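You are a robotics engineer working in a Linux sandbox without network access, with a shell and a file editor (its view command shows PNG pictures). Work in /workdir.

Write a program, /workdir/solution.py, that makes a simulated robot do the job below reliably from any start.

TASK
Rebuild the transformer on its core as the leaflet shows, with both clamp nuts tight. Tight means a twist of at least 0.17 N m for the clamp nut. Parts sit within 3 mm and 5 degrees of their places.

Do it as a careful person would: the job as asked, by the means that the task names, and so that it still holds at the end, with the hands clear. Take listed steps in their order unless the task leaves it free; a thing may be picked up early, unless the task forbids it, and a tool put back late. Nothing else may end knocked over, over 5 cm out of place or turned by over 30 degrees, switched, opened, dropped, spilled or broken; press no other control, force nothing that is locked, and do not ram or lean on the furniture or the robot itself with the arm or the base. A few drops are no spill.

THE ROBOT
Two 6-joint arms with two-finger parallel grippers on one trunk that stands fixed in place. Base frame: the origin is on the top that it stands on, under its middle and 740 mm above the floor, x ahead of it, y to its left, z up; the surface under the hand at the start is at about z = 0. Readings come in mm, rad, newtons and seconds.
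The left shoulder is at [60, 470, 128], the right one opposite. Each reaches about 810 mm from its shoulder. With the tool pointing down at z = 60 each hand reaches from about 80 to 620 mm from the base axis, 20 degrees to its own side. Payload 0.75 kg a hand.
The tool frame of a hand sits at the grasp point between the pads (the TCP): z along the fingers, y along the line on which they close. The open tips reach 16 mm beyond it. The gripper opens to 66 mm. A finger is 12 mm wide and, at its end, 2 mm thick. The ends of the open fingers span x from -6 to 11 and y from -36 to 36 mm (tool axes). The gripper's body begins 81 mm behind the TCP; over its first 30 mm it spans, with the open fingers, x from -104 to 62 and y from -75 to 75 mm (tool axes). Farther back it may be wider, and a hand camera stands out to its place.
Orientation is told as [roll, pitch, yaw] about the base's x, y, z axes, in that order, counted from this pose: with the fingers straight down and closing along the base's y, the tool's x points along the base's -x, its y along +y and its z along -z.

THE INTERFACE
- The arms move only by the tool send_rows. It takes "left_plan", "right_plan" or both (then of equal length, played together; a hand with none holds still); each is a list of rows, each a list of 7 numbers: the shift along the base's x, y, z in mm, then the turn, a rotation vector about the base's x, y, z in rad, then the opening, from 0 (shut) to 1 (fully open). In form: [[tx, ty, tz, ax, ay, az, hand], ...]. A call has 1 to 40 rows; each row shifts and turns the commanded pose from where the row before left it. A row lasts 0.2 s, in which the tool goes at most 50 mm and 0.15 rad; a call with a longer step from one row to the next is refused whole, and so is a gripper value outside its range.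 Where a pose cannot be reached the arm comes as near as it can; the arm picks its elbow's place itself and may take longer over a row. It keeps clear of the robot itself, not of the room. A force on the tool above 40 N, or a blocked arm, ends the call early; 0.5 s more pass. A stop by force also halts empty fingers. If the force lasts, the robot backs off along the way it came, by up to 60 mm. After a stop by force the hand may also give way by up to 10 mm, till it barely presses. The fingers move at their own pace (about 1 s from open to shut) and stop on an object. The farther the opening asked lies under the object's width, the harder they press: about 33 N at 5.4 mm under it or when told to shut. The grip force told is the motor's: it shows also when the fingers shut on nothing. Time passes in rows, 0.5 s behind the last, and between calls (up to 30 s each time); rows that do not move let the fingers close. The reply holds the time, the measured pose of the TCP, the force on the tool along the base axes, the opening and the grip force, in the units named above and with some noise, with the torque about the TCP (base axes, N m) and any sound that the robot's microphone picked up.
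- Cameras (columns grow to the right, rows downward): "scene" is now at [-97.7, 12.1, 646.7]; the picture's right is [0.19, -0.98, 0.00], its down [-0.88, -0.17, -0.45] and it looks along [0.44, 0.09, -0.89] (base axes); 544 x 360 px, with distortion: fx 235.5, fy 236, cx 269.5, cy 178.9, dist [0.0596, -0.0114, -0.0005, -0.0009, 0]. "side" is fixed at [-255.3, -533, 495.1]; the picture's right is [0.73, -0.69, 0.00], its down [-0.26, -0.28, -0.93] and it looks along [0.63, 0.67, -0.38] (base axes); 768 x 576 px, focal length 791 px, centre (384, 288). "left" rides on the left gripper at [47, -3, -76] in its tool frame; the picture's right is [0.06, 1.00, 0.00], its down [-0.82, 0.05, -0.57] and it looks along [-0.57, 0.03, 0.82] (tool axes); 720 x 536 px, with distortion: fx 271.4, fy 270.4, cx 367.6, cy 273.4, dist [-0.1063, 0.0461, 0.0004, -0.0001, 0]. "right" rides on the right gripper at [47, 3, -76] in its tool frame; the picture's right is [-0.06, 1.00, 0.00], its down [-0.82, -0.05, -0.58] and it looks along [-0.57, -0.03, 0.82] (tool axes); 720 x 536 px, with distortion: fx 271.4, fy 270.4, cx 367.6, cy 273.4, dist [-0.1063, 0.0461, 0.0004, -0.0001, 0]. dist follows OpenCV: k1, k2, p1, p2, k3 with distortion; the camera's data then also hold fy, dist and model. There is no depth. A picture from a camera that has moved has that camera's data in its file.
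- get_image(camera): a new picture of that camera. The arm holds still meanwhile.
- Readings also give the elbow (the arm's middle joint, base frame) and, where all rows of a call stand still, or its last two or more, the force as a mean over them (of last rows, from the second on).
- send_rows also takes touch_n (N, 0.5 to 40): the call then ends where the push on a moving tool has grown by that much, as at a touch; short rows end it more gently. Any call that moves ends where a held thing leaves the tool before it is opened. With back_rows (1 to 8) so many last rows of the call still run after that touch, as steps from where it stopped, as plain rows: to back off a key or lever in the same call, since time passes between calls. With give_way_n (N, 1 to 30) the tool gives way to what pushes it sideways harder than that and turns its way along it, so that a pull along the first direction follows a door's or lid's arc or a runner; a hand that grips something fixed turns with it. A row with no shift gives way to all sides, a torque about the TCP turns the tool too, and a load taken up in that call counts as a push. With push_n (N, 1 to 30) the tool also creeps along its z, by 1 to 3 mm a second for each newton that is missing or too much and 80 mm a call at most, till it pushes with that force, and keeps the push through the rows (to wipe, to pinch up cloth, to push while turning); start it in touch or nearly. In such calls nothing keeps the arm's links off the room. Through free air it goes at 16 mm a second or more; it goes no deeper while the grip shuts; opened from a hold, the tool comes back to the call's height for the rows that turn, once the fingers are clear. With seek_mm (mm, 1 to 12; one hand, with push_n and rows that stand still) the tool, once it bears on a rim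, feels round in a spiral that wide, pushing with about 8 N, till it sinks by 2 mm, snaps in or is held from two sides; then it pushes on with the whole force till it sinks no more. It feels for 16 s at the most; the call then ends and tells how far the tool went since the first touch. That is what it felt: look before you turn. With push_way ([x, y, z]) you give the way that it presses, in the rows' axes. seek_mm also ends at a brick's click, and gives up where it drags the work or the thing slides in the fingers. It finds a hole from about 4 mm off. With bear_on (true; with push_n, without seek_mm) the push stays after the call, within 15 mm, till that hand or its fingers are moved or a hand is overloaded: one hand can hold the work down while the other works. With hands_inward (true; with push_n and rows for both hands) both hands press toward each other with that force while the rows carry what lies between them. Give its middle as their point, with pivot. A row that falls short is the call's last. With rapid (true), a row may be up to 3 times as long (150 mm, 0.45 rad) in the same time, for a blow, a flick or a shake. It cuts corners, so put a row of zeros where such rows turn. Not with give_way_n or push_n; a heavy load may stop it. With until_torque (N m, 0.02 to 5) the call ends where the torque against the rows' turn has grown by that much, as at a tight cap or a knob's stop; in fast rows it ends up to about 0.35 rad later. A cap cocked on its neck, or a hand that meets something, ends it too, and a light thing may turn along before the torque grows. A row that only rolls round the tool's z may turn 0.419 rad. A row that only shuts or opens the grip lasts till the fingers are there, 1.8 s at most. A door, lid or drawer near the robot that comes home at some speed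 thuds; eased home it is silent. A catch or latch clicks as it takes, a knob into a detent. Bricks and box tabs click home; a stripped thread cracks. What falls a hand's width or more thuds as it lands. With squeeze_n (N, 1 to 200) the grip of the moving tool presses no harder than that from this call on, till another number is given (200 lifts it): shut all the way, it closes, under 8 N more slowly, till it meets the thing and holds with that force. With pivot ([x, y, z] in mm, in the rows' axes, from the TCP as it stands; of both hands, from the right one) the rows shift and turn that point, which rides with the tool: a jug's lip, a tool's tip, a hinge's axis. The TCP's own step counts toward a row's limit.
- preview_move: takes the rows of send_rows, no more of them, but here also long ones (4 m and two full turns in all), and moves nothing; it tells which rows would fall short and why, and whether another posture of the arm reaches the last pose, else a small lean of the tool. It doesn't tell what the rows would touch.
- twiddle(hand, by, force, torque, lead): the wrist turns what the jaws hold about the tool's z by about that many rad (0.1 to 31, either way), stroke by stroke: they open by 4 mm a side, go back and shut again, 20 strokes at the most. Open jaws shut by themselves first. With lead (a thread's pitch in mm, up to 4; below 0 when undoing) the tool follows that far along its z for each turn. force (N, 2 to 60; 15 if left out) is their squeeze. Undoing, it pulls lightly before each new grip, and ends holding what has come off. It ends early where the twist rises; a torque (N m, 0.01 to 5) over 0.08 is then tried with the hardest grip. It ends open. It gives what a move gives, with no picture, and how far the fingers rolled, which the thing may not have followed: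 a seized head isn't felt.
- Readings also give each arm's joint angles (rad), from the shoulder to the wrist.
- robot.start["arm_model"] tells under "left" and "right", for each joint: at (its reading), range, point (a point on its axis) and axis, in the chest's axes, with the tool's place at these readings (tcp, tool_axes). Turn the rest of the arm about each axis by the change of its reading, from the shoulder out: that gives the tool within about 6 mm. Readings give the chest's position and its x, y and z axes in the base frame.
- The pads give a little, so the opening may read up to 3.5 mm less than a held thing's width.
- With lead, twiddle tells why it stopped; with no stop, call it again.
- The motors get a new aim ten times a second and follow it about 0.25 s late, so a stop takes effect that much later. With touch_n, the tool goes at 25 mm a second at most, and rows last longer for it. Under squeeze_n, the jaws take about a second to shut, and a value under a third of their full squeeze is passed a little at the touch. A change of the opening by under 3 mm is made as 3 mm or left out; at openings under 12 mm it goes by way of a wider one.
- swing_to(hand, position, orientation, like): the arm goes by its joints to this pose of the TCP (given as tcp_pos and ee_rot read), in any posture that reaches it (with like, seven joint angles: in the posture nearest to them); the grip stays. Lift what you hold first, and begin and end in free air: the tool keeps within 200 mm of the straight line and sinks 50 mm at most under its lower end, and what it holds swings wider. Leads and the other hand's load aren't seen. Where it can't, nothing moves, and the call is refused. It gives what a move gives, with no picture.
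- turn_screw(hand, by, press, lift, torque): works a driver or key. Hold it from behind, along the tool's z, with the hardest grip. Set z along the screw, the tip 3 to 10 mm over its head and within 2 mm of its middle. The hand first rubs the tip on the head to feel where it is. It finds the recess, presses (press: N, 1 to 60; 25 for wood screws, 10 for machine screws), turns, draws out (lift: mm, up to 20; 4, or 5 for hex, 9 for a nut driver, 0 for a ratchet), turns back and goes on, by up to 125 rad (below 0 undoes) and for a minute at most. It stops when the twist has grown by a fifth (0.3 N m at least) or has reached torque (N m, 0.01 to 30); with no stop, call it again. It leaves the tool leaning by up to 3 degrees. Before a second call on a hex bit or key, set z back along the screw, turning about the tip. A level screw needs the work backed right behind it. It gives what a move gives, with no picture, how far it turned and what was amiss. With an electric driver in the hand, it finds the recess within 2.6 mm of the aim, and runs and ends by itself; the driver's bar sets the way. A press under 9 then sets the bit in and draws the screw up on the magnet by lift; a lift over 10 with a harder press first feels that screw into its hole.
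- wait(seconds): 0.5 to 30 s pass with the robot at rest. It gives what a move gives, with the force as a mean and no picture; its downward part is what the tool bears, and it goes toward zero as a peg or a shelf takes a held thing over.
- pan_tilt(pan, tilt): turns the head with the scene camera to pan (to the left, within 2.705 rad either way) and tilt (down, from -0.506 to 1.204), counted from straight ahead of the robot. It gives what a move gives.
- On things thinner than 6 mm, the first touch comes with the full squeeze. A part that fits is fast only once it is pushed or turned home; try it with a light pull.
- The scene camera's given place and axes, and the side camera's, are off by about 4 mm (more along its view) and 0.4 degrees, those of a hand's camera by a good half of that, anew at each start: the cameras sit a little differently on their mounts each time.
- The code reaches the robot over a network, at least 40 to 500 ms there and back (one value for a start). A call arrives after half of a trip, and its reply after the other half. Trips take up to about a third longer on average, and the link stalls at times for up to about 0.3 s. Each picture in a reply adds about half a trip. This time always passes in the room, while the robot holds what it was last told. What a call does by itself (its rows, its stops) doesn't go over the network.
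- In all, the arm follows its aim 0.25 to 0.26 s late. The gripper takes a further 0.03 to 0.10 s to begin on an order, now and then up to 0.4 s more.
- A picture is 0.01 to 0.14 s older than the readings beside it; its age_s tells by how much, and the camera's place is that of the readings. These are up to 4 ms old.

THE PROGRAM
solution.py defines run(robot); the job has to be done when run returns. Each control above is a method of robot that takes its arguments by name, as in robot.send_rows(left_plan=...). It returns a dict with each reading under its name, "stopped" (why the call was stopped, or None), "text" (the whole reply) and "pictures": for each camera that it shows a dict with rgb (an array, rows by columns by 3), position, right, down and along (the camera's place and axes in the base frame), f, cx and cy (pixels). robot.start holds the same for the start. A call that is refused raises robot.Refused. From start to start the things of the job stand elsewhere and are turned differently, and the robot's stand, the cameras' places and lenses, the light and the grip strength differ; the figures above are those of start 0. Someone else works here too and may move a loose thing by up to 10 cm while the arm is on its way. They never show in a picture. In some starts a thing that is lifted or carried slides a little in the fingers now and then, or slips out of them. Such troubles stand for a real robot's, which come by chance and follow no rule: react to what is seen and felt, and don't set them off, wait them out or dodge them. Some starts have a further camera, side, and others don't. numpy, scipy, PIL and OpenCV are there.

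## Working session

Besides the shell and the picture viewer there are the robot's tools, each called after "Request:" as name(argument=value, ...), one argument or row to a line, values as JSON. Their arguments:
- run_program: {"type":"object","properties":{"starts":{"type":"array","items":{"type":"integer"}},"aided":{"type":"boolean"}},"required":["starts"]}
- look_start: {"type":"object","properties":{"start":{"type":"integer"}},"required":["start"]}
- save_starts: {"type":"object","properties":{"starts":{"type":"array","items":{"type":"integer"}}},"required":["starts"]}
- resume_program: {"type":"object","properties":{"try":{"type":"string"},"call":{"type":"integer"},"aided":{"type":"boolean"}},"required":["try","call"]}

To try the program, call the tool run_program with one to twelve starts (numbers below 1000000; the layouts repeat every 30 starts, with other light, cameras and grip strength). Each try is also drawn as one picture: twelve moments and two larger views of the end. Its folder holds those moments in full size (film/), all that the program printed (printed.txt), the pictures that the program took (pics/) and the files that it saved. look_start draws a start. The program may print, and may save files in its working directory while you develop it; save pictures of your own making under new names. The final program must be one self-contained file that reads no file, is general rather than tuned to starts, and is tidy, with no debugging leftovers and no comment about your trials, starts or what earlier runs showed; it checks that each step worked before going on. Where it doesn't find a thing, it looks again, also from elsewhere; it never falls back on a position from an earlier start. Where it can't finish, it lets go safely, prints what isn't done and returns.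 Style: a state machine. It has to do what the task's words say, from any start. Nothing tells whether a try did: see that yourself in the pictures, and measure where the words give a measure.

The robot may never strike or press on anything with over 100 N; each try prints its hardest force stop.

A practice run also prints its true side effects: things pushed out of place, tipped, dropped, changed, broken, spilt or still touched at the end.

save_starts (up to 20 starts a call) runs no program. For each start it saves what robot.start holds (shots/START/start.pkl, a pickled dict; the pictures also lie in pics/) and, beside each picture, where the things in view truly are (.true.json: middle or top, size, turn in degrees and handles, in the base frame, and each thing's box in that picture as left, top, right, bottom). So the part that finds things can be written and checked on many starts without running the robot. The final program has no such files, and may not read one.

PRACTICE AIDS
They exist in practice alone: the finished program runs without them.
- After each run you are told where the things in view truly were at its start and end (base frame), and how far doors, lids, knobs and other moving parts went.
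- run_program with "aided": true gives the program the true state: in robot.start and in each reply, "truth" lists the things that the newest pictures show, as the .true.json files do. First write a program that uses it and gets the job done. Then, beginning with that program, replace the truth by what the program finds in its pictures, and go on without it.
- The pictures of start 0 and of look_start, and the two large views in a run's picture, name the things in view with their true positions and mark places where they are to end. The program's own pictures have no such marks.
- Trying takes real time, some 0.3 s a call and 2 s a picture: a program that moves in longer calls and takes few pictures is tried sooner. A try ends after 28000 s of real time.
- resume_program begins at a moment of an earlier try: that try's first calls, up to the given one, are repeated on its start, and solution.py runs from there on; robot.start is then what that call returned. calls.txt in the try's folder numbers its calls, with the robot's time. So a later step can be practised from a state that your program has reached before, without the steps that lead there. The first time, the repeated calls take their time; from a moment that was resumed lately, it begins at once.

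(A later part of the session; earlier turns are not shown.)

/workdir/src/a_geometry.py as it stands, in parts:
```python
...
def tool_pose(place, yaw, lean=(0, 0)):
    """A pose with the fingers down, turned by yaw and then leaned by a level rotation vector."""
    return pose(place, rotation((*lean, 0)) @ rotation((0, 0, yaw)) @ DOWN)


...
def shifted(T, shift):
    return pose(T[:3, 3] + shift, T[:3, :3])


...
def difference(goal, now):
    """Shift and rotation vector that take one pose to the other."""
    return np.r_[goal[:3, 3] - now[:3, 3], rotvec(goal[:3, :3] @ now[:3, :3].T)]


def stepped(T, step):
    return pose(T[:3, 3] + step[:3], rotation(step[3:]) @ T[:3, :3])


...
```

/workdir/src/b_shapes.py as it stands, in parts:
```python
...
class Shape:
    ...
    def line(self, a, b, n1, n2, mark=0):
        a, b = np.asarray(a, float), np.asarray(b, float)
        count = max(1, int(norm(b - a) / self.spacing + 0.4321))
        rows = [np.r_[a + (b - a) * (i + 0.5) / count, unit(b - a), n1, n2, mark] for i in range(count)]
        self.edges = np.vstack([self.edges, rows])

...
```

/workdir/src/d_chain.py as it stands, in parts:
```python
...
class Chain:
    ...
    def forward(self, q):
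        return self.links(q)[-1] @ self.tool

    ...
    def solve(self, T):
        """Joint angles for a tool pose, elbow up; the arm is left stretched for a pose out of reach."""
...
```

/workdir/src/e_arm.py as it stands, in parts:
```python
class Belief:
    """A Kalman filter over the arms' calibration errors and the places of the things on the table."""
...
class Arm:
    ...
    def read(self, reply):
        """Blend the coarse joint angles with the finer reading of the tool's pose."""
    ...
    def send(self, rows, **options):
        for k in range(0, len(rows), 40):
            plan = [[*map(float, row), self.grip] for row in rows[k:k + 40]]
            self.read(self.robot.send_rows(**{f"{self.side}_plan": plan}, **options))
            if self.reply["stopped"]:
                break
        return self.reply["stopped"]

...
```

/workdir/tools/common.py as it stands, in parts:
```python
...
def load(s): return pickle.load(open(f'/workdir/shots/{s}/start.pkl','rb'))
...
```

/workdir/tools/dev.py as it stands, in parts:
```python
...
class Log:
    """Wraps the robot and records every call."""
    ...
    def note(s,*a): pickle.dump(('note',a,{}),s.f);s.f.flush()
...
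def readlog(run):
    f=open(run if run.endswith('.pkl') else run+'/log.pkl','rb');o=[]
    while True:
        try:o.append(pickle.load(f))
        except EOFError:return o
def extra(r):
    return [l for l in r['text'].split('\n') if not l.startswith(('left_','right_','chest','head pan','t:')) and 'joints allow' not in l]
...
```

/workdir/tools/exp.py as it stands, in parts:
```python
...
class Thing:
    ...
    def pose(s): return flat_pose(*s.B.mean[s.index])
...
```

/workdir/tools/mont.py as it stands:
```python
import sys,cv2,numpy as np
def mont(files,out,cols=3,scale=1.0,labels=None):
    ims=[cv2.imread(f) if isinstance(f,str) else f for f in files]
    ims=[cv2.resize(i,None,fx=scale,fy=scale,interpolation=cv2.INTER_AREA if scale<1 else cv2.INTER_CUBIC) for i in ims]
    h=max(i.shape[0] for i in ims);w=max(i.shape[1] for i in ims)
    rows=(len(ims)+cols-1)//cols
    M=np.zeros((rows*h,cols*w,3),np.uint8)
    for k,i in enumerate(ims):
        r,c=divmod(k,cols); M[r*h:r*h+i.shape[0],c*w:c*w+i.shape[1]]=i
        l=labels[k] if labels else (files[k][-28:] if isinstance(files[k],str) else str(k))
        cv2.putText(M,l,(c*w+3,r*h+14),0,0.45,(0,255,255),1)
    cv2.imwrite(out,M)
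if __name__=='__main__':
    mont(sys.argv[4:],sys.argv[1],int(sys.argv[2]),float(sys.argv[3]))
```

```bash
cd /workdir && cut -c1-260 runs/008_start10/printed.txt | head -5; ls runs/008_start10 runs/008_start10/film runs/008_start10/pics | head -50
```

```text
dict_keys(['stopped', 'text', 't', 'left_tcp_pos', 'left_ee_rot', 'left_force', 'left_wrist_torque', 'left_opening', 'left_finger_force', 'left_joint angles', 'left_elbow', 'right_tcp_pos', 'right_ee_rot', 'right_force', 'right_wrist_torque', 'right_opening', 
223.3 [347.0, 125.9, 120.4] [-0.007, -0.039, -2.962] F [-2.1, 2.3, -1.2] [-0.05, -0.08, -0.01] 36.3 None ['fingers rolled: 6.283', 'strokes: 5']
[('transform', [294.0, 84.0, 53.0], 37.0, 0), ('clamp nut', [348.0, 125.0, 109.0], 85.0, 0), ('clamp nut', [217.0, -130.0, 7.0], -150.0, 0)]
269.6 [344.6, 124.7, 117.7] [-0.014, -0.039, -2.946] F [-0.4, 0.2, 0.4] [-0.04, -0.04, -0.02] 65.5 None ['fingers rolled: 6.283', 'strokes: 3']
[('transform', [294.0, 84.0, 53.0], 37.0, 0), ('clamp nut', [348.0, 125.0, 108.0], 87.0, 0), ('clamp nut', [217.0, -130.0, 7.0], -150.0, 0)]
runs/008_start10:
calls.txt
film
film.png
log.pkl
pics
printed.txt
solution.py

runs/008_start10/film:
00_0s.png
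01_27s.png
02_43s.png
03_63s.png
04_80s.png
05_98s.png
06_124s.png
07_147s.png
08_179s.png
09_270s.png
10_429s.png
11_515s.png

runs/008_start10/pics:
169_left.json
169_left.png
172_left.json
172_left.png
175_left.json
175_left.png
178_left.json
178_left.png
181_left.json
181_left.png
183_left.json
183_left.png
186_left.json
186_left.png
189_left.json
189_left.png
```

View /workdir/runs/008_start10/film.png

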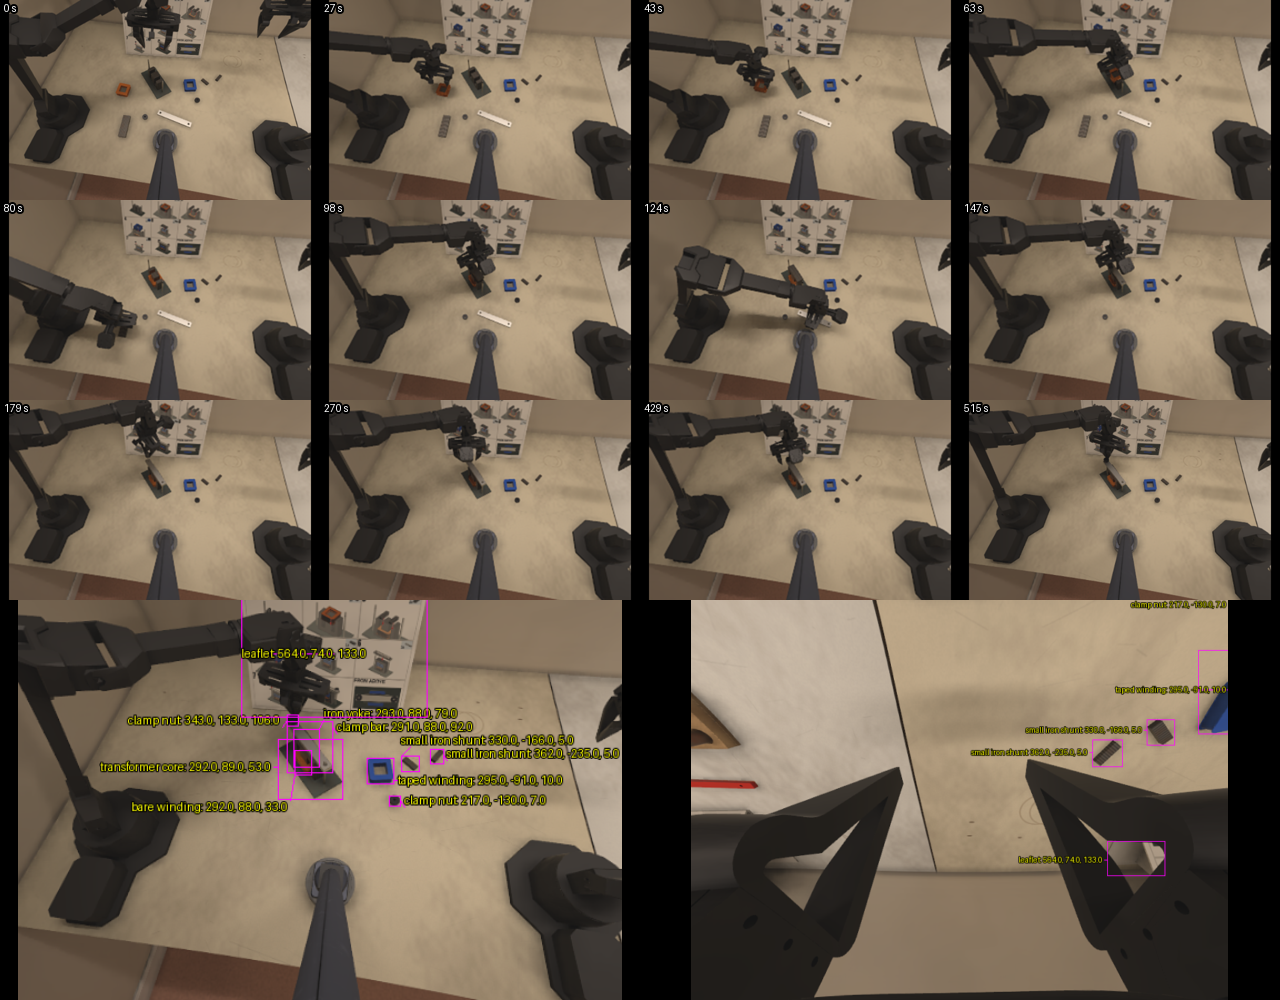

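```bash
cd /workdir && cat > tools/t15.py <<'E'
from lib import *
np.set_printoptions(suppress=True,linewidth=200,precision=1,formatter={'float':lambda x:'%6.1f'%x})
def series(run,h):
    L=readlog(run);st=L[0][2]
    class R: start=st
    a=Arm(R,h,Belief());C=a.chain;aim=pose(st[h+'_tcp_pos'],DOWN);o=[]
    for n,(k,kw,r) in enumerate(L):
        if k=='send_rows':
            path=[]
            for row in kw.get(h+'_plan',[]):aim=stepped(aim,np.array(row[:6]));path.append(aim)
            a.read(r)
            if path:o.append(dict(n=n,aim=aim,path=path,q=a.q,r=r,qa=C.solve(aim),t=r['t']))
    return C,o
if __name__=='__main__':
    C,o=series('runs/007_start10','left')
    for p,m in zip(o,o[1:]):
        if 12<m['n']<26 or 28<m['n']<52 or 105<m['n']<125:
            print(m['n'],len(m['path']),'daim',(m['qa']-p['qa'])*1e3,'dq',(m['q']-p['q'])*1e3,'lag',(m['qa']-m['q'])*1e3)
    L=readlog('runs/008_start10');print([(t['name'],t['foot_top_z']) for t in L[-5][2]['truth']])
E
python3 tools/t15.py
```

```text
14 2 daim [  -6.0   36.4   20.4    6.2  -54.2  -14.0] dq [ -13.1   33.0   26.3   14.7  -58.0  -33.7] lag [   1.3   27.8    2.0   -4.1  -28.6   11.4]
15 2 daim [  13.1   28.1    6.9  -14.7  -33.5   27.8] dq [  12.3   26.7    6.8  -14.0  -35.1   31.4] lag [   2.1   29.1    2.1   -4.8  -27.0    7.8]
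16 2 daim [ -11.0    1.1    0.6   10.5    9.2  -18.7] dq [  -4.5    6.6    0.8    3.6    6.3   -7.0] lag [  -4.4   23.6    1.9    2.1  -24.1   -3.9]
17 2 daim [  -0.6  -24.0    0.4    1.7  -14.1   -4.6] dq [  -1.7   -6.9    0.4    0.2   -7.5   -5.4] lag [  -3.2    6.5    1.9    3.7  -30.7   -3.1]
18 2 daim [   6.0   19.9  -16.1    1.1   10.9    8.2] dq [   2.3    0.3   -8.0    2.4   12.4    3.4] lag [   0.5   26.0   -6.2    2.4  -32.2    1.7]
19 2 daim [  -6.1    1.5   23.2   -4.8  -18.3   -9.5] dq [   0.0    2.4   12.1   -2.4  -18.5   -4.8] lag [  -5.6   25.1    4.9   -0.1  -32.0   -3.0]
20 2 daim [  -1.0  -19.1  -20.0    4.9   16.2    9.6] dq [   0.0   -0.0   -5.9    2.7    7.6    1.6] lag [  -6.7    6.1   -9.2    2.1  -23.4    4.9]
22 2 daim [   0.0    0.0    0.0    0.0    0.0    0.0] dq [  -1.1   -1.0   -1.5    0.8    1.9    7.2] lag [  -5.5    7.0   -7.7    1.4  -25.4   -2.3]
24 3 daim [   0.0  -94.7  -54.7   -0.4  149.3    0.6] dq [  -2.4  -85.3  -50.0    1.2  141.8   -0.2] lag [  -3.1   -2.3  -12.4   -0.2  -17.8   -1.5]
25 2 daim [   5.9   -7.3   -6.9   -3.6    7.7    0.7] dq [   0.2   -5.1  -12.5   -0.3   14.6   -5.7] lag [   2.6   -4.5   -6.7   -3.5  -24.7    4.9]
30 2 daim [  12.7  -56.2   71.6  -30.7  -82.6   32.2] dq [   7.8  -27.0   69.7  -22.7  -77.0   20.2] lag [   6.5  -30.7   20.3  -10.6  -35.3   11.7]
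32 2 daim [   1.0   34.2   15.1   -1.6  -22.6   -8.0] dq [   3.1    5.5   19.5   -6.2  -27.0   -1.2] lag [   4.4   -2.0   15.9   -6.1  -30.9    4.9]
34 2 daim [  -7.4    4.5    2.8    7.7   -8.1    8.1] dq [  -3.5    3.6    1.5    4.9   -6.1    3.5] lag [   0.5   -1.2   17.2   -3.3  -33.0    9.5]
36 2 daim [   7.7    5.9    4.2   -6.7   -8.7   -9.1] dq [   4.5    6.7    2.3   -1.6   -5.7   -1.0] lag [   3.7   -2.0   19.2   -8.4  -35.9    1.5]
37 2 daim [  -8.5    2.4    7.3   -0.5  -11.6   -0.5] dq [  -4.3    3.6    9.4   -1.2  -16.7   -6.5] lag [  -0.6   -3.2   17.2   -7.7  -30.9    7.5]
38 2 daim [   7.9    2.0    3.3    4.5   -3.4   13.4] dq [   4.2   -0.1    3.8   -2.5   -1.8   15.5] lag [   3.1   -1.0   16.6   -0.8  -32.4    5.4]
39 2 daim [  -8.7   10.8   13.9    3.6  -24.8  -16.4] dq [  -5.6    8.4   16.5    5.1  -28.5  -16.7] lag [  -0.0    1.4   14.0   -2.2  -28.7    5.8]
40 2 daim [   9.2   12.0   10.4   -7.7  -18.7   15.3] dq [   4.1   10.3   15.2   -3.3  -22.7   14.1] lag [   5.0    3.1    9.2   -6.6  -24.7    7.0]
41 2 daim [  -7.1   11.6    7.8    6.4  -18.6  -12.9] dq [  -2.3   14.1    2.4    2.2  -10.9  -11.1] lag [   0.2    0.6   14.7   -2.5  -32.4    5.2]
42 2 daim [   6.1    8.1   17.1   -5.7  -29.9   13.1] dq [   1.0    7.0   16.7   -0.9  -30.8   10.1] lag [   5.3    1.8   15.1   -7.2  -31.4    8.2]
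43 2 daim [   0.1   12.1   11.4   -0.2  -21.0  -11.3] dq [   2.7   10.3   15.4   -5.1  -23.8    0.8] lag [   2.7    3.6   11.0   -2.3  -28.7   -3.9]
44 2 daim [  -6.0    5.8  -17.0    9.6   -4.2   -4.7] dq [  -4.4    7.3   -7.7    9.1    4.2  -15.6] lag [   1.1    2.0    1.6   -1.9  -37.1    7.0]
46 2 daim [   0.0    0.0    0.0    0.0    0.0    0.0] dq [  -0.0    0.3   -0.6   -0.0    1.0    0.0] lag [   1.1    1.8    2.2   -1.9  -38.1    7.0]
47 5 daim [   0.0 -128.0 -205.3    1.3  312.7   -4.3] dq [   1.1  -98.9 -211.4    2.2  303.5    2.7] lag [   0.0  -27.3    8.2   -2.9  -29.0    0.0]
48 2 daim [   0.0    0.0    0.0    0.0    0.0    0.0] dq [  -0.1   -0.6   -0.4   -0.0    0.1   -0.0] lag [   0.1  -26.8    8.7   -2.8  -29.1    0.0]
49 17 daim [ 608.8 -430.0  864.8    9.0 -407.6  -43.3] dq [ 603.0 -470.3  855.2    9.8 -393.8  -54.6] lag [   5.9   13.5   18.2   -3.6  -42.9   11.3]
51 3 daim [ -18.6   85.4   67.8   -9.2 -148.8  -12.2] dq [ -10.0   75.9   77.3   -7.2 -151.7   -4.8] lag [  -2.7   23.1    8.7   -5.6  -40.0    3.8]
106 2 daim [   0.3   10.0    7.3   -5.0  -14.7   -0.2] dq [  -1.8    8.2    8.2    0.7  -14.6   -3.6] lag [   0.1    3.4   16.6   -5.3  -30.2    4.9]
108 2 daim [   0.0    0.0    0.0    0.0    0.0    0.0] dq [  -0.1    0.4    0.4   -0.0   -0.2   -0.0] lag [   0.2    3.0   16.2   -5.3  -30.0    4.9]
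109 3 daim [   0.1  -57.0 -112.5    0.2  133.0   -1.0] dq [  -0.2  -22.7 -109.7   -0.5  134.5    0.5] lag [   0.5  -31.2   13.4   -4.6  -31.6    3.4]
110 2 daim [   0.0    0.0    0.0    0.0    0.0    0.0] dq [  -0.3   -0.3   -0.5   -0.1    0.2   -0.1] lag [   0.8  -31.0   13.9   -4.5  -31.7    3.5]
111 17 daim [ 436.3 -139.5  503.3  -19.9 -294.3 1667.2] dq [ 434.0 -184.0  503.4  -19.8 -299.8 1658.8] lag [   3.1   13.5   13.8   -4.6  -26.3   11.9]
113 3 daim [   2.9   45.1   87.3   26.2 -152.6  -19.0] dq [   2.7   42.6   94.2   22.4 -153.0  -12.0] lag [   3.3   16.0    6.9   -0.9  -25.8    5.0]
115 2 daim [   0.7   27.5   11.7    3.4  -43.1   19.6] dq [   3.0   25.9    8.7    0.0  -37.9   19.2] lag [   0.9   17.6    9.9    2.5  -31.0    5.4]
116 2 daim [  -8.6   21.9   13.8    4.3  -36.3  -14.6] dq [  -8.4   20.1   14.8    8.8  -38.9  -15.1] lag [   0.7   19.4    8.9   -1.9  -28.3    5.9]
117 2 daim [  11.7    1.5  -16.6  -10.2   10.6   15.0] dq [  10.3    2.4   -0.5   -9.4    3.3   17.0] lag [   2.1   18.5   -7.3   -2.7  -21.0    3.9]
118 2 daim [ -10.5  -23.5    0.2   10.0   -9.2  -16.5] dq [  -8.0    0.2   -4.6    7.2   -1.6  -14.2] lag [  -0.4   -5.2   -2.6    0.1  -28.6    1.6]
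119 2 daim [   9.5   -0.9   20.1   -7.8    8.2   12.2] dq [   6.6   -3.2   10.2   -0.1   -0.2    7.3] lag [   2.5   -2.8    7.3   -7.6  -20.3    6.5]
120 2 daim [  -9.1   25.7  -22.1   -2.4    1.2   -9.4] dq [  -3.3    7.2  -10.0   -9.3    5.0   -3.3] lag [  -3.4   15.8   -4.7   -0.7  -24.0    0.4]
121 2 daim [   0.3  -28.4   20.4   11.6  -12.4    8.1] dq [  -1.8   -4.2    4.6    6.8   -7.3    7.0] lag [  -1.3   -8.4   11.1    4.1  -29.1    1.6]
123 2 daim [   0.0    0.0    0.0    0.0    0.0    0.0] dq [  -2.3   -3.6    1.9    8.1    0.2   -5.2] lag [   1.1   -4.8    9.2   -4.0  -29.3    6.7]
[('transformer core', [0.0, 106.0]), ('bare winding', [23.0, 42.0]), ('taped winding', [0.0, 19.0]), ('iron yoke', [71.0, 87.0]), ('clamp bar', [87.0, 97.0]), ('small iron shunt', [0.0, 9.0]), ('small iron shunt', [0.0, 9.0]), ('clamp nut', [99.0, 113.0]), ('clamp nut', [0.0, 14.0]), ('leaflet', [0.0, 265.0])]
```

```bash
cd /workdir && cat > solution.py <<'E'
import sys; sys.path.insert(0,'/workdir/tools')
from lib import *
def run(robot):
    robot=Log(robot);B=Belief();a=Arm(robot,'left',B);C=a.chain;rng=np.random.default_rng(0)
    aim=[pose(robot.start['left_tcp_pos'],DOWN)]
    def to(T,n):
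        d=difference(T,aim[0]);n=max(n,math.ceil(norm(d[:3])/30),math.ceil(norm(d[3:])/0.13));a.send([d/n]*n+[np.zeros(6)]);aim[0]=T
    for R in(300,430,540):
        az=-0.5;p=np.r_[60+R*math.cos(az),470+R*math.sin(az),0]
        if R==540: az=-0.9;p=np.r_[60+R*math.cos(az),470+R*math.sin(az),0]
        for n in(1,3,8):
            robot.note('up');to(tool_pose(p+190*UP,az+0.7),1);to(tool_pose(p+175*UP,az+0.7),3)
            robot.note('desc',R,n)
            for k in range(10):to(shifted(aim[0],-3*UP),n)
        for j,amp in((0,0.008),(3,0.014),(5,0.02),(4,0.016)):
          for n in(1,4):
            if R==430 and j or R==300 and j==5:continue
            robot.note('joint',R,n,j);q0=C.solve(aim[0])
            for u in(0.5,1,1.25,1.5,1,0.5,0.25,0,-0.25,-0.5,0,0.5,0.75,1,0):
                q=q0.copy();q[j]+=u*amp;to(C.forward(q),n)
E
cat > tools/t16.py <<'E'
from t15 import *
import sys
run=sys.argv[1];L=readlog(run);C,o=series(run,'left');o={m['n']:m for m in o};G=[]
for n,(k,kw,r) in enumerate(L):
    if k=='note':G.append((kw,[]))
    elif n in o:G[-1][1].append(o[n])
for (tag,ms),(_,pr) in zip(G[1:],G):
    ms=[pr[-1]]+ms
    if tag[0]=='desc':
        lag=np.array([m['qa']-m['q'] for m in ms[2:]])*1e3;e=np.array([difference(m['aim'],C.forward(m['q']))[:3] for m in ms[2:]])
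        print(tag,'mean',lag.mean(0),'step sd',np.diff(lag,axis=0).std(0),'tcp sd',np.diff(e,axis=0).std(0))
    if tag[0]=='joint':
        j=tag[3];print(tag);print('   a',np.array([m['qa'][j]-ms[0]['qa'][j] for m in ms])*1e3);print('   q',np.array([m['q'][j]-ms[0]['q'][j] for m in ms])*1e3)
E
```

```text
(no output)
```

Request:
run_program(
  starts=[10],
  aided=true,
)

```text
start 10: the program ran to its end; ended at 492 s after 348 calls; force stops 0; side effects: none; picture: runs/009_start10/film.png
truly, at the start (base frame, mm): transformer core middle [294.0, 84.0, 53.0], turned 37.0 degrees; bare winding middle [223.0, 236.0, 10.0], turned -5.0 degrees; taped winding middle [295.0, -91.0, 10.0], turned 11.0 degrees; iron yoke middle [45.0, 186.0, 8.0], turned -180.0 degrees; clamp bar middle [111.0, -29.0, 5.0], turned -105.0 degrees; small iron shunt middle [330.0, -166.0, 5.0], turned -40.0 degrees; small iron shunt middle [362.0, -235.0, 5.0], turned -124.0 degrees; clamp nut middle [99.0, 104.0, 7.0], turned 61.0 degrees; clamp nut middle [217.0, -130.0, 7.0], turned -150.0 degrees; leaflet middle [564.0, 74.0, 133.0], turned -87.0 degrees
truly, at the end (base frame, mm): transformer core middle [294.0, 84.0, 53.0], turned 37.0 degrees; bare winding middle [223.0, 236.0, 10.0], turned -5.0 degrees; taped winding middle [295.0, -91.0, 10.0], turned 11.0 degrees; iron yoke middle [45.0, 186.0, 8.0], turned -180.0 degrees; clamp bar middle [111.0, -29.0, 5.0], turned -105.0 degrees; small iron shunt middle [330.0, -166.0, 5.0], turned -40.0 degrees; small iron shunt middle [362.0, -235.0, 5.0], turned -124.0 degrees; clamp nut middle [99.0, 104.0, 7.0], turned 61.0 degrees; clamp nut middle [217.0, -130.0, 7.0], turned -150.0 degrees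; leaflet middle [564.0, 74.0, 133.0], turned -87.0 degrees
```

```bash
cd /workdir && python3 tools/t16.py runs/009_start10
```

```text
('desc', 300, 1) mean [   2.5    8.6   13.2   -1.2  -25.2    8.3] step sd [   0.2    1.3    1.3    0.5    1.5    0.1] tcp sd [   0.4    0.2    0.6]
('desc', 300, 3) mean [   0.8    9.0   13.1   -1.2  -24.5    7.1] step sd [   0.5    1.7    2.6    0.2    1.1    0.5] tcp sd [   0.7    0.3    0.4]
('desc', 300, 8) mean [   0.9    7.3   10.6   -1.2  -21.7    7.1] step sd [   0.4    1.5    0.9    0.3    1.2    0.4] tcp sd [   0.3    0.1    0.4]
('joint', 300, 1, 0)
   a [   0.0    4.1    8.1   10.1   12.1    8.1    4.1    2.1    0.1   -1.9   -3.9    0.1    4.1    6.1    8.1    0.1]
   q [   0.0    0.1    3.5   10.1   10.1   10.0    9.6    3.0   -0.0   -3.1   -5.7   -5.5   -0.6    0.2    1.1    0.6]
('joint', 300, 4, 0)
   a [   0.0    4.1    8.1   10.1   12.1    8.1    4.1    2.1    0.1   -1.9   -3.9    0.1    4.1    6.1    8.1    0.1]
   q [   0.0   -0.1    4.6    4.5    4.7    4.7    2.9   -0.5   -0.3   -2.7   -4.8   -4.8   -2.7    0.6    0.7    0.7]
('joint', 300, 1, 3)
   a [   0.0    7.0   14.0   17.5   21.0   14.0    7.0    3.5    0.0   -3.5   -7.0    0.0    7.0   10.5   14.0    0.0]
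   q [   0.0    0.0    7.6    7.6   14.8   12.1   11.5    3.8    3.8   -4.6   -5.0   -5.0    6.6    6.2    7.0   -1.9]
('joint', 300, 4, 3)
   a [   0.0    7.0   14.0   17.5   21.0   14.0    7.0    3.5    0.0   -3.5   -7.0    0.0    7.0   10.5   14.0    0.0]
   q [   0.0   -0.1   13.0   13.1   13.1   13.6    4.4    4.4    4.3   -4.7   -4.7   -4.5    2.3    2.8   15.5   -1.1]
('joint', 300, 1, 4)
   a [   0.0    8.0   16.0   20.0   24.0   16.0    8.0    4.0    0.0   -4.0   -8.0    0.0    8.0   12.0   16.0    0.0]
   q [   0.0    0.8   16.0   16.9   16.9   17.5    8.2    7.7    0.5    0.3   -7.5   -5.1    1.7   10.4    9.8    4.9]
('joint', 300, 4, 4)
   a [   0.0    8.0   16.0   20.0   24.0   16.0    8.0    4.0    0.0   -4.0   -8.0    0.0    8.0   12.0   16.0    0.0]
   q [   0.0   -0.1    7.9    8.5   18.0   16.1    2.8    2.7    0.5   -7.2   -7.5   -8.9   -6.8    7.1    7.6   -1.6]
('desc', 430, 1) mean [  -1.4    4.1    7.1   -1.2  -17.3    4.4] step sd [   0.2    1.3    2.7    0.1    1.4    0.1] tcp sd [   0.5    0.2    0.7]
('desc', 430, 3) mean [  -1.6   -2.9    5.4    0.2  -16.1    4.2] step sd [   0.4    0.4    2.2    0.2    1.1    0.2] tcp sd [   0.5    0.2    0.7]
('desc', 430, 8) mean [  -2.2   -3.3    3.6    0.7  -12.6    4.1] step sd [   0.4    0.4    1.8    0.2    1.8    0.3] tcp sd [   0.4    0.1    0.4]
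('joint', 430, 1, 0)
   a [   0.0    4.0    8.0   10.0   12.0    8.0    4.0    2.0    0.0   -2.0   -4.0    0.0    4.0    6.0    8.0    0.0]
   q [   0.0    1.2    5.9    6.2   10.1    8.7    4.7    1.7    0.4   -2.9   -2.7   -3.1    0.5    1.0    4.1    0.9]
('joint', 430, 4, 0)
   a [   0.0    4.0    8.0   10.0   12.0    8.0    4.0    2.0    0.0   -2.0   -4.0    0.0    4.0    6.0    8.0    0.0]
   q [   0.0   -0.2    2.0    5.0    9.7    9.7    1.1    1.2    0.7   -1.3   -3.7   -2.6   -0.5    1.8    3.1    0.0]
('desc', 540, 1) mean [  -0.9  -29.8   -4.1   -3.8   -2.4    3.8] step sd [   0.4    2.1    3.9    0.7    2.2    0.9] tcp sd [   0.3    0.3    0.7]
('desc', 540, 3) mean [   0.4  -26.4  -11.4   -4.4    1.3    6.2] step sd [   0.2    1.7    3.8    0.2    2.5    0.1] tcp sd [   0.1    0.3    0.6]
('desc', 540, 8) mean [   0.6  -26.0  -14.1   -4.7    4.2    6.3] step sd [   0.2    2.2    3.4    0.3    1.9    0.1] tcp sd [   0.3    0.3    0.5]
('joint', 540, 1, 0)
   a [   0.0    4.0    8.0   10.0   12.0    8.0    4.0    2.0    0.0   -2.0   -4.0    0.0    4.0    6.0    8.0    0.0]
   q [   0.0    1.2    8.3   10.6   13.2   13.2    6.7    6.5    4.3    1.5   -1.3   -1.5    2.8    4.2    6.4    4.3]
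('joint', 540, 4, 0)
   a [   0.0    4.0    8.0   10.0   12.0    8.0    4.0    2.0    0.0   -2.0   -4.0    0.0    4.0    6.0    8.0    0.0]
   q [   0.0   -0.4    1.8    2.2    6.3    6.6    5.7    3.7    0.2   -3.2   -3.4   -3.1   -0.8    1.0    2.4    0.6]
('joint', 540, 1, 3)
   a [   0.0    7.0   14.0   17.5   21.0   14.0    7.0    3.5    0.0   -3.5   -7.0    0.0    7.0   10.5   14.0    0.0]
   q [   0.0    3.4   12.8   12.8   19.3   19.6    7.1    7.1    0.1    0.8   -6.6   -3.0    5.2    5.6    8.6   -1.5]
('joint', 540, 4, 3)
   a [   0.0    7.0   14.0   17.5   21.0   14.0    7.0    3.5    0.0   -3.5   -7.0    0.0    7.0   10.5   14.0    0.0]
   q [   0.0    8.4   12.1   12.2   19.6   16.3   15.6    4.8    4.8    4.8   -7.3   -3.8    4.0    5.1   12.6    5.8]
('joint', 540, 1, 5)
   a [   0.0   10.0   20.0   25.0   30.0   20.0   10.0    5.0    0.0   -5.0  -10.0    0.0   10.0   15.0   20.0    0.0]
   q [   0.0    9.7   19.9   26.9   26.9   26.8   18.3   12.9    7.9    3.2   -2.7    2.3    9.3   13.7   18.4    4.4]
('joint', 540, 4, 5)
   a [   0.0   10.0   20.0   25.0   30.0   20.0   10.0    5.0    0.0   -5.0  -10.0    0.0   10.0   15.0   20.0    0.0]
   q [   0.0    5.1   11.9   17.5   23.8   19.0   12.0   12.4    3.4   -2.3   -7.3   -3.8    3.4    9.8    9.9    1.8]
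('joint', 540, 1, 4)
   a [   0.0    8.0   16.0   20.0   24.0   16.0    8.0    4.0    0.0   -4.0   -8.0    0.0    8.0   12.0   16.0    0.0]
   q [   0.0    6.4   11.9   21.9   29.5   29.0   15.2   10.2    9.4    5.1    1.1   -0.1   14.1   12.4   18.7    8.6]
('joint', 540, 4, 4)
   a [   0.0    8.0   16.0   20.0   24.0   16.0    8.0    4.0    0.0   -4.0   -8.0    0.0    8.0   12.0   16.0    0.0]
   q [   0.0    6.0   12.1   12.0   14.5    9.5   -1.3   -0.9    2.2    0.2   -1.2  -12.4    7.2    7.1    8.5    2.1]
```

```bash
cd /workdir && cat > solution.py <<'E'
import sys; sys.path.insert(0,'/workdir/tools')
from lib import *
np.set_printoptions(suppress=True,linewidth=200,precision=1,formatter={'float':lambda x:'%4.1f'%x})
def run(robot):
    robot=Log(robot);B=Belief();a=Arm(robot,'left',B);C=a.chain;rng=np.random.default_rng(0)
    aim=[pose(robot.start['left_tcp_pos'],DOWN)];lag=np.zeros(6);out=[]
    robot.send_rows(right_plan=[[0,-40,0,0,0,0,1]]*7)
    def follow(qs):
        rows=[]
        for q in qs:
            T=C.forward(q);d=difference(T,aim[0]);n=max(1,math.ceil(norm(d[:3])/49),math.ceil(norm(d[3:])/0.149));rows+=[d/n]*n;aim[0]=T
        a.send(rows+[np.zeros(6)])
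    for trial in range(36):
        R=rng.uniform(230,555);az=rng.uniform(-0.1,0.3) if R<340 else rng.uniform(-1.0,-0.8);u=np.array([math.cos(az),math.sin(az),0]);w=np.cross(UP,u)
        z=rng.uniform(40,130) if R<340 else 150;R=min(R,545)
        G=tool_pose((60,470,z)+R*u,az+rng.uniform(-2,2));g=C.solve(G);var=trial%4
        up=lambda T:pose((*T[:2,3],170),T[:3,:3])
        follow([q+lag for s,e in((a.tool,up(a.tool)),(up(a.tool),up(G))) for q in a.line(s,e,35)])
        def err(G):
            d=difference(G,a.tool);return np.r_[d[:3]@u,d[:3]@w,d[2],d[3:]@u*57.3,d[3:]@w*57.3,d[5]*57.3]
        E=[]
        back=C.solve(shifted(G,25*UP))-g;back[1]=min(back[1],-0.03);back+=np.array([0.016,0,0,-0.035,0,0.03])*(1.6 if var==3 else 1)
        for it in range(4):
            n=(1,2,4,3)[var]
            follow([g+lag+back]*2+[g+lag+back*(1-k/n) for k in range(1,n+1)])
            lag=C.solve(aim[0])-a.q;E.append(err(G))
        for dz,n in((4,2),(14,3)):
            G2=shifted(G,-dz*UP);qa=C.solve(aim[0]);qb=C.solve(G2)+lag;follow([qa+(qb-qa)*k/n for k in range(1,n+1)]);E.append(err(G2))
        out.append((var,R,E,lag))
    pickle.dump(out,open('ilc.pkl','wb'))
    for var in range(4):
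        E=np.array([o[2] for o in out if o[0]==var]);print(var);print(np.sqrt((E**2).mean(0)));print('mean',E.mean(0)[-2:].ravel())
E
```

```text
(no output)
```

Request:
run_program(
  starts=[10],
  aided=true,
)

```text
start 10: the program ran to its end; ended at 476 s after 256 calls; force stops 3, the hardest at 48 N; side effects: none; picture: runs/010_start10/film.png
truly, at the start (base frame, mm): transformer core middle [294.0, 84.0, 53.0], turned 37.0 degrees; bare winding middle [223.0, 236.0, 10.0], turned -5.0 degrees; taped winding middle [295.0, -91.0, 10.0], turned 11.0 degrees; iron yoke middle [45.0, 186.0, 8.0], turned -180.0 degrees; clamp bar middle [111.0, -29.0, 5.0], turned -105.0 degrees; small iron shunt middle [330.0, -166.0, 5.0], turned -40.0 degrees; small iron shunt middle [362.0, -235.0, 5.0], turned -124.0 degrees; clamp nut middle [99.0, 104.0, 7.0], turned 61.0 degrees; clamp nut middle [217.0, -130.0, 7.0], turned -150.0 degrees; leaflet middle [564.0, 74.0, 133.0], turned -87.0 degrees
truly, at the end (base frame, mm): transformer core middle [293.0, 84.0, 53.0], turned 38.0 degrees; bare winding middle [196.0, 247.0, 10.0], turned -21.0 degrees; taped winding middle [295.0, -91.0, 10.0], turned 11.0 degrees; iron yoke middle [45.0, 186.0, 8.0], turned -180.0 degrees; clamp bar middle [111.0, -29.0, 5.0], turned -105.0 degrees; small iron shunt middle [330.0, -166.0, 5.0], turned -40.0 degrees; small iron shunt middle [362.0, -235.0, 5.0], turned -124.0 degrees; clamp nut middle [99.0, 104.0, 7.0], turned 61.0 degrees; clamp nut middle [217.0, -130.0, 7.0], turned -150.0 degrees; rusty cell middle [307.0, -869.0, 39.0], turned -90.0 degrees; battery cell middle [263.0, -869.0, 39.0], turned -90.0 degrees; battery cell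 middle [307.0, -913.0, 39.0], turned -90.0 degrees; battery cell middle [263.0, -913.0, 39.0], turned -90.0 degrees; battery cell middle [307.0, -957.0, 39.0], turned -90.0 degrees; cell holder middle [285.0, -935.0, 10.0], turned -90.0 degrees; battery cell middle [263.0, -957.0, 39.0], turned -90.0 degrees
0
[[64.3 21.4  6.1  0.8  0.5 35.0]
 [51.5 27.5 39.6  2.6  1.5  0.3]
 [89.2 42.6 31.5  4.7  5.4  0.4]
 [105.2 125.3 19.6 17.7 13.0  0.2]
 [71.2 146.7  6.5 21.4 12.6  5.5]
 [71.0 146.8  3.3 21.4 12.6  5.6]]
mean [24.2 48.5  2.6  7.2 -4.4  1.8 23.8 48.4  1.0  7.2 -4.2  1.9]
1
[[116.9 143.8  8.3 22.5 18.4  7.8]
 [98.1 133.5  4.7 21.8 15.1  6.6]
 [98.2 133.3  4.7 21.8 15.1  6.7]
 [188.4 181.9 48.3  6.2  2.4 15.3]
 [216.6 162.9 48.4 14.9  3.5 28.7]
 [216.7 163.7 52.1 14.8  3.7 29.1]]
mean [72.4 55.4 -16.1  5.1  1.2 -9.4 72.5 55.8 -17.5  5.0  1.4 -9.5]
2
[[164.6 167.6 38.2  6.1 14.9 20.0]
 [156.7 174.7 38.4  7.3 14.4 18.4]
 [123.7 46.6 41.4  5.6  3.5  1.8]
 [123.8 46.5 41.4  5.5  3.5  1.8]
 [123.8 46.5 40.1  5.5  3.5  1.8]
 [123.8 46.4 36.8  5.5  3.5  1.8]]
mean [41.4 15.4 14.0 -1.7 -1.2  0.6 41.8 15.0 13.0 -1.7 -1.2  0.6]
3
[[107.7 49.2 42.8  4.8  5.8 45.8]
 [98.0 99.4 33.5 22.1 16.4 33.9]
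 [92.7 97.5 38.3 22.4 16.0 32.6]
 [95.5 97.4 33.4 22.4 16.0 32.5]
 [95.5 89.2 29.9 26.8 11.8 38.7]
 [114.8 107.4 30.3  1.8 29.3 23.8]]
mean [29.9 28.9 10.4 -8.9  4.0 -12.8 36.8 34.7 11.3 -0.5  9.7 -7.8]
```

```bash
cd /workdir && python3 - <<'E'
import sys;sys.path.insert(0,'tools')
from t15 import *
C,o=series('runs/010_start10','left');k0=None
for i,m in enumerate(o):
    if m['r']['stopped'] or extra(m['r']):
        print(i,m['r']['stopped'],extra(m['r']),m['r']['left_tcp_pos'],m['aim'][:3,3]);k0=k0 or i
        if i>k0+8:break
for m in o[k0-3:k0+3]:print(len(m['path']),m['r']['left_tcp_pos'],m['aim'][:3,3],m['r']['left_force'],m['q']*1e3,m['qa']*1e3)
for v,R,E,lag in pickle.load(open('runs/010_start10/ilc.pkl','rb'))[:k0//7]:print(v,int(R),*[e[:3] for e in E])
E
```

```text
206 stopped in row 5 (left hand): the force on the tool passed its limit at 46 N (the readings are from after the stop); the commanded pose is now the measured one ['stops so far: 1, the hardest at 46 N', 'stopped in row 5 (left hand): the force on the tool passed its limit at 46 N (the readings are from after the stop); the commanded pose is now the measured one'] [326.9, 536.2, 125.9] [ 318.1  569.9  104.2]
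207 None ['stops so far: 1, the hardest at 46 N'] [330.7, 538.5, 127.7] [ 316.0  582.6   98.6]
208 None ['stops so far: 1, the hardest at 46 N'] [329.6, 537.3, 119.4] [ 309.2  592.2   87.3]
209 None ['stops so far: 1, the hardest at 46 N'] [328.7, 537.2, 110.8] [ 308.3  591.7   77.5]
210 None ['stops so far: 1, the hardest at 46 N'] [343.8, 163.2, 153.2] [ 336.0  192.7  133.9]
211 None ['stops so far: 1, the hardest at 46 N'] [343.2, 162.0, 138.0] [ 334.6  194.1  114.2]
212 None ['stops so far: 1, the hardest at 46 N'] [288.0, 156.0, 147.3] [ 277.3  188.2  123.9]
213 None ['stops so far: 1, the hardest at 46 N'] [283.2, 155.6, 147.9] [ 273.1  187.4  126.4]
214 None ['stops so far: 1, the hardest at 46 N'] [282.8, 153.5, 151.5] [ 273.4  187.0  128.3]
215 None ['stops so far: 1, the hardest at 46 N'] [283.2, 155.7, 145.7] [ 273.5  189.1  123.1]
7 [324.3, 535.0, 165.9] [ 328.5  547.9  160.9] [-15.7, -18.4, -0.8] [-252.5 -247.9 2046.3   16.1 1365.0 1385.5] [-286.1 -233.2 2048.9    5.8 1327.1 1294.9]
5 [328.9, 537.8, 122.7] [ 326.9  547.5  111.4] [-0.3, -13.3, 8.3] [-248.3 -204.8 2155.4    2.5 1184.1 1305.5] [-286.1 -182.1 2173.5    5.8 1151.4 1294.7]
5 [331.7, 537.8, 124.8] [ 324.2  558.9  108.8] [-3.1, -25.2, 17.2] [-248.1 -202.5 2145.6    5.7 1185.7 1316.0] [-327.2 -171.0 2171.5    4.1 1149.4 1277.4]
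5 [326.9, 536.2, 125.9] [ 318.1  569.9  104.2] [-0.8, -0.6, -1.1] [-249.3 -201.3 2140.5    9.2 1218.9 1301.8] [-368.4 -162.2 2179.4   -0.8 1145.7 1249.5]
5 [330.7, 538.5, 127.7] [ 316.0  582.6   98.6] [1.6, -12.7, 11.5] [-246.0 -209.6 2142.5   -2.5 1194.8 1300.0] [-408.5 -154.5 2192.3   -9.3 1108.8 1235.8]
3 [329.6, 537.3, 119.4] [ 309.2  592.2   87.3] [1.9, -23.5, 17.3] [-250.7 -203.4 2165.7    9.4 1165.7 1285.9] [-451.8 -133.0 2212.2   -6.0 1081.6 1223.9]
0 437 [   2.6   -0.6   -4.5] [   1.3    0.4   -0.3] [  -2.5    0.7   -0.9] [   2.3    1.5   -0.3] [   1.9   -0.7    2.5] [  -0.4   -0.7   -0.2]
1 235 [  -0.3   -3.8   -3.2] [  -0.6   -0.3   -1.9] [   0.9    1.4   -0.4] [  -0.7    0.4    0.8] [   0.6    0.6    1.6] [   0.1    0.2    1.4]
2 467 [   0.0    3.3    8.0] [   0.3    0.6    1.5] [   0.1    0.7   -1.2] [  -1.7   -1.6   -0.2] [   0.4   -0.8    0.8] [   0.6   -0.8   -1.3]
3 495 [  -0.2    1.0   -0.7] [   0.9   -0.0    3.4] [  -0.7    0.1   -2.0] [   0.8   -0.6    0.6] [   0.3   -0.5   -0.6] [   0.8   -0.6   -1.3]
0 240 [  -2.8   -1.4   -6.4] [   2.2   -0.4   -1.4] [   1.0   -0.1    0.9] [  -0.3    1.8    2.5] [   0.7   -0.7    0.4] [   1.3   -2.0   -1.3]
1 405 [  -0.8   -0.6    5.5] [  -1.3    0.3   -2.1] [   0.8    0.6    0.0] [   0.3   -0.4    0.0] [  -0.1   -0.1   -0.7] [   0.8   -0.1   -0.2]
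2 239 [   0.5   -2.0   -3.4] [  -0.9   -0.2   -1.1] [  -0.2   -0.2    0.1] [   1.0    0.9   -0.3] [   0.5   -0.2    1.2] [   0.0   -0.3    1.2]
3 430 [  -1.4    2.7    6.8] [   0.0    0.1   -0.8] [   0.1    0.0    1.2] [   0.2   -1.1   -0.2] [   0.3   -0.8   -0.1] [   0.3   -0.6   -1.5]
0 545 [   0.3    0.6    8.6] [  -2.2   -0.5   -2.0] [   0.5    1.0    0.2] [   1.3    0.8   -0.9] [   0.6   -0.3    0.3] [  -0.7   -0.8    3.0]
1 453 [  -1.1   -0.1   -6.4] [  -0.7   -1.1    1.7] [   1.1    1.3   -0.7] [   1.4    0.0   -0.9] [  -0.7   -0.5    0.6] [  -1.0   -0.3    0.1]
2 464 [  -1.0   -0.2    0.4] [  -2.0    1.7    0.4] [   2.3   -0.4    1.1] [  -0.4   -0.6   -0.9] [   0.0   -0.4    1.2] [   0.8   -0.5    0.7]
3 387 [   0.4   -0.9   -2.9] [   0.7    1.3    0.8] [  -1.1    0.1    0.8] [   0.6   -1.1   -0.7] [  -0.1   -1.1    0.8] [  -1.3   -1.2    0.5]
0 346 [  -0.7    1.3    0.5] [   1.7    0.4   -1.2] [  -0.5   -0.6    0.6] [  -0.7   -1.7   -0.8] [   0.6   -0.4    2.3] [   0.7    0.4    1.2]
1 423 [   1.2    3.1    3.4] [  -0.6   -1.3   -0.7] [   0.3    0.4    0.4] [   0.9    0.3   -1.5] [  -0.2   -0.6    1.1] [  -1.0   -0.7    1.1]
2 519 [  -1.9    1.2    7.8] [   0.7    0.5    2.3] [   0.2   -0.5   -3.3] [  -0.9   -0.5   -2.8] [  -0.6   -0.1    0.1] [   0.2   -0.2    2.7]
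3 257 [   0.7   -2.5   -5.0] [   0.3   -0.2   -0.0] [   0.9   -0.1    0.3] [  -1.7    0.8   -1.0] [   1.0    0.6    1.8] [   1.4   -0.1    0.9]
0 514 [   1.0    4.7   12.7] [  -3.3   -2.0   -5.3] [   0.7    1.2    1.7] [   1.8    0.8    0.6] [   0.0    1.4   -0.3] [  -1.5    0.5   -1.9]
1 278 [  -0.4   -3.0   -6.0] [   0.3    0.5   -0.6] [  -0.9    1.1   -0.7] [   1.6   -1.6    0.4] [   0.4   -0.1    1.2] [  -0.4    1.3   -0.3]
2 246 [  -0.1    1.1   -1.0] [   1.2    0.1   -0.1] [   0.1    0.0    1.2] [  -0.7    0.3   -0.8] [   0.3    0.4   -0.8] [   0.6   -0.6   -0.6]
3 418 [  -2.2    3.8    5.2] [   0.1   -0.4    0.8] [  -0.9    0.6   -0.0] [   0.4    0.3   -1.1] [  -0.4    0.3    0.8] [   0.4   -0.3    0.8]
0 294 [   1.1   -2.3   -1.6] [   0.2   -0.0    0.1] [   0.5    0.3    0.3] [   0.6   -1.0   -0.8] [  -0.1   -0.7   -0.2] [  -0.4   -0.5   -0.6]
1 434 [  -2.4    4.0    2.9] [  -1.0    0.8    0.9] [   0.2    0.4    1.3] [   1.3    0.1   -1.3] [   0.1   -0.4   -0.3] [   0.9   -0.5    0.7]
2 540 [  -1.7   -0.8   11.1] [   0.4    0.8   -6.1] [   0.4    0.3   -2.3] [  -0.4    0.1    2.9] [  -0.1    0.1    0.5] [   0.2   -1.3    4.8]
3 431 [   0.8   -1.2   -3.9] [  -0.5    0.1   -0.7] [  -0.7   -1.0    0.3] [  -0.5   -0.3    2.2] [   0.1   -0.5   -0.5] [   0.7   -0.5   -1.9]
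0 379 [   1.2    1.3   -0.2] [  -1.5    0.0   -2.7] [  -0.3    0.0   -0.2] [   0.6    0.8    0.2] [   0.9   -0.4    0.3] [   1.4   -1.0    0.2]
1 402 [   0.9   -1.1    0.6] [   0.6   -0.1    1.1] [  -1.4    1.3    0.5] [   0.7   -0.9   -2.0] [   0.7   -0.8   -0.0] [   1.3   -1.0    0.1]
2 468 [  -0.3   -0.8    1.0] [   0.9    0.7    1.6] [  -0.5   -0.3   -0.8] [  -1.2    0.3   -0.3] [   0.4    0.2    2.0] [   1.1   -0.1    0.7]
3 267 [   0.7   -0.7   -3.1] [   0.8   -0.3    0.5] [  -0.2   -0.3   -1.0] [  -0.5    1.2   -0.1] [   1.1   -0.3    0.3] [   1.3   -0.8    0.6]
0 234 [   0.7   -0.6    0.3] [  -2.6    0.2   -1.7] [   1.2    0.4    0.1] [  -0.1   -1.2    1.6] [  -0.1   -1.2   -1.2] [   1.2   -1.1   -0.0]
```

```bash
cd /workdir && cat > solution.py <<'E'
import sys; sys.path.insert(0,'/workdir/tools')
from lib import *
np.set_printoptions(suppress=True,linewidth=200,precision=1,formatter={'float':lambda x:'%4.1f'%x})
def run(robot):
    robot=Log(robot);B=Belief();rng=np.random.default_rng(0);out=[]
    for h,sg in(('left',1),('right',-1)):
        a=Arm(robot,h,B);C=a.chain
        p=[300,sg*400,230];r=robot.swing_to(hand=h,position=p,orientation=[0,0,0]);a.read(r);print(r['t'],r[h+'_tcp_pos'],r[h+'_ee_rot'],r['stopped'],extra(r))
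    for h,sg in(('left',1),('right',-1)):
        a=Arm(robot,h,B);a.read(r);C=a.chain;aim=[tool_pose([300,sg*400,230],0)]
        def follow(qs):
            rows=[];Q=[]
            for q in qs:
                T=C.forward(q);d=difference(T,aim[0]);n=max(1,math.ceil(norm(d[:3])/49),math.ceil(norm(d[3:])/0.149));rows+=[d/n]*n;aim[0]=T;Q.append(q)
            q0=a.q;st=a.send(rows+[np.zeros(6)]);out.append((h,np.array(Q),q0,a.q))
            if st or extra(a.reply):print(st,extra(a.reply));raise SystemExit
        for trial in range(22):
            R=rng.uniform(200,550);az=-sg*(rng.uniform(0.2,1.2) if R<340 else rng.uniform(0.85,1.15));u=np.array([math.cos(az),math.sin(az),0])
            G=tool_pose((60,sg*470,165)+R*u,az+rng.uniform(-2,2))
            follow(a.line(aim[0],G,35));g=C.solve(G)
            for s in(1,-1):
                d=rng.choice([-1,1],6)*0.04;d[1]=-0.05*s;d[2]=abs(d[2]) if R>500 else d[2]
                follow([g+d*k/3 for k in(1,2,3)]);follow([g+d*k/3 for k in(2,1,0)])
        follow(a.line(aim[0],tool_pose([300,sg*400,230],0),35));r=a.reply
    pickle.dump(out,open('sag.pkl','wb'))
E
```

```text
(no output)
```

Request:
run_program(
  starts=[1],
  aided=true,
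)

```text
start 1: the program ran to its end; ended at 389 s after 224 calls; force stops 0; side effects: none; picture: runs/011_start1/film.png
truly, at the start (base frame, mm): transformer core middle [229.0, 151.0, 53.0], turned -100.0 degrees; bare winding middle [452.0, 261.0, 10.0], turned -57.0 degrees; taped winding middle [228.0, -154.0, 10.0], turned 176.0 degrees; iron yoke middle [361.0, 118.0, 8.0], turned 75.0 degrees; clamp bar middle [484.0, 21.0, 5.0], turned 116.0 degrees; small iron shunt middle [491.0, -163.0, 5.0], turned 134.0 degrees; small iron shunt middle [406.0, -157.0, 5.0], turned 158.0 degrees; clamp nut middle [400.0, -22.0, 7.0], turned -3.0 degrees; clamp nut middle [287.0, -83.0, 7.0], turned -119.0 degrees; leaflet middle [671.0, 47.0, 133.0], turned -89.0 degrees
truly, at the end (base frame, mm): transformer core middle [229.0, 151.0, 53.0], turned -100.0 degrees; bare winding middle [452.0, 261.0, 10.0], turned -57.0 degrees; taped winding middle [228.0, -154.0, 10.0], turned 176.0 degrees; iron yoke middle [361.0, 118.0, 8.0], turned 75.0 degrees; clamp bar middle [484.0, 21.0, 5.0], turned 116.0 degrees; small iron shunt middle [491.0, -163.0, 5.0], turned 134.0 degrees; small iron shunt middle [406.0, -157.0, 5.0], turned 158.0 degrees; clamp nut middle [400.0, -22.0, 7.0], turned -3.0 degrees; clamp nut middle [287.0, -83.0, 7.0], turned -119.0 degrees
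1.7 [300.7, 398.8, 226.8] [0.002, 0.018, -0.002] None []
3.4 [300.4, -398.7, 226.3] [-0.005, 0.017, 0.002] None []
```

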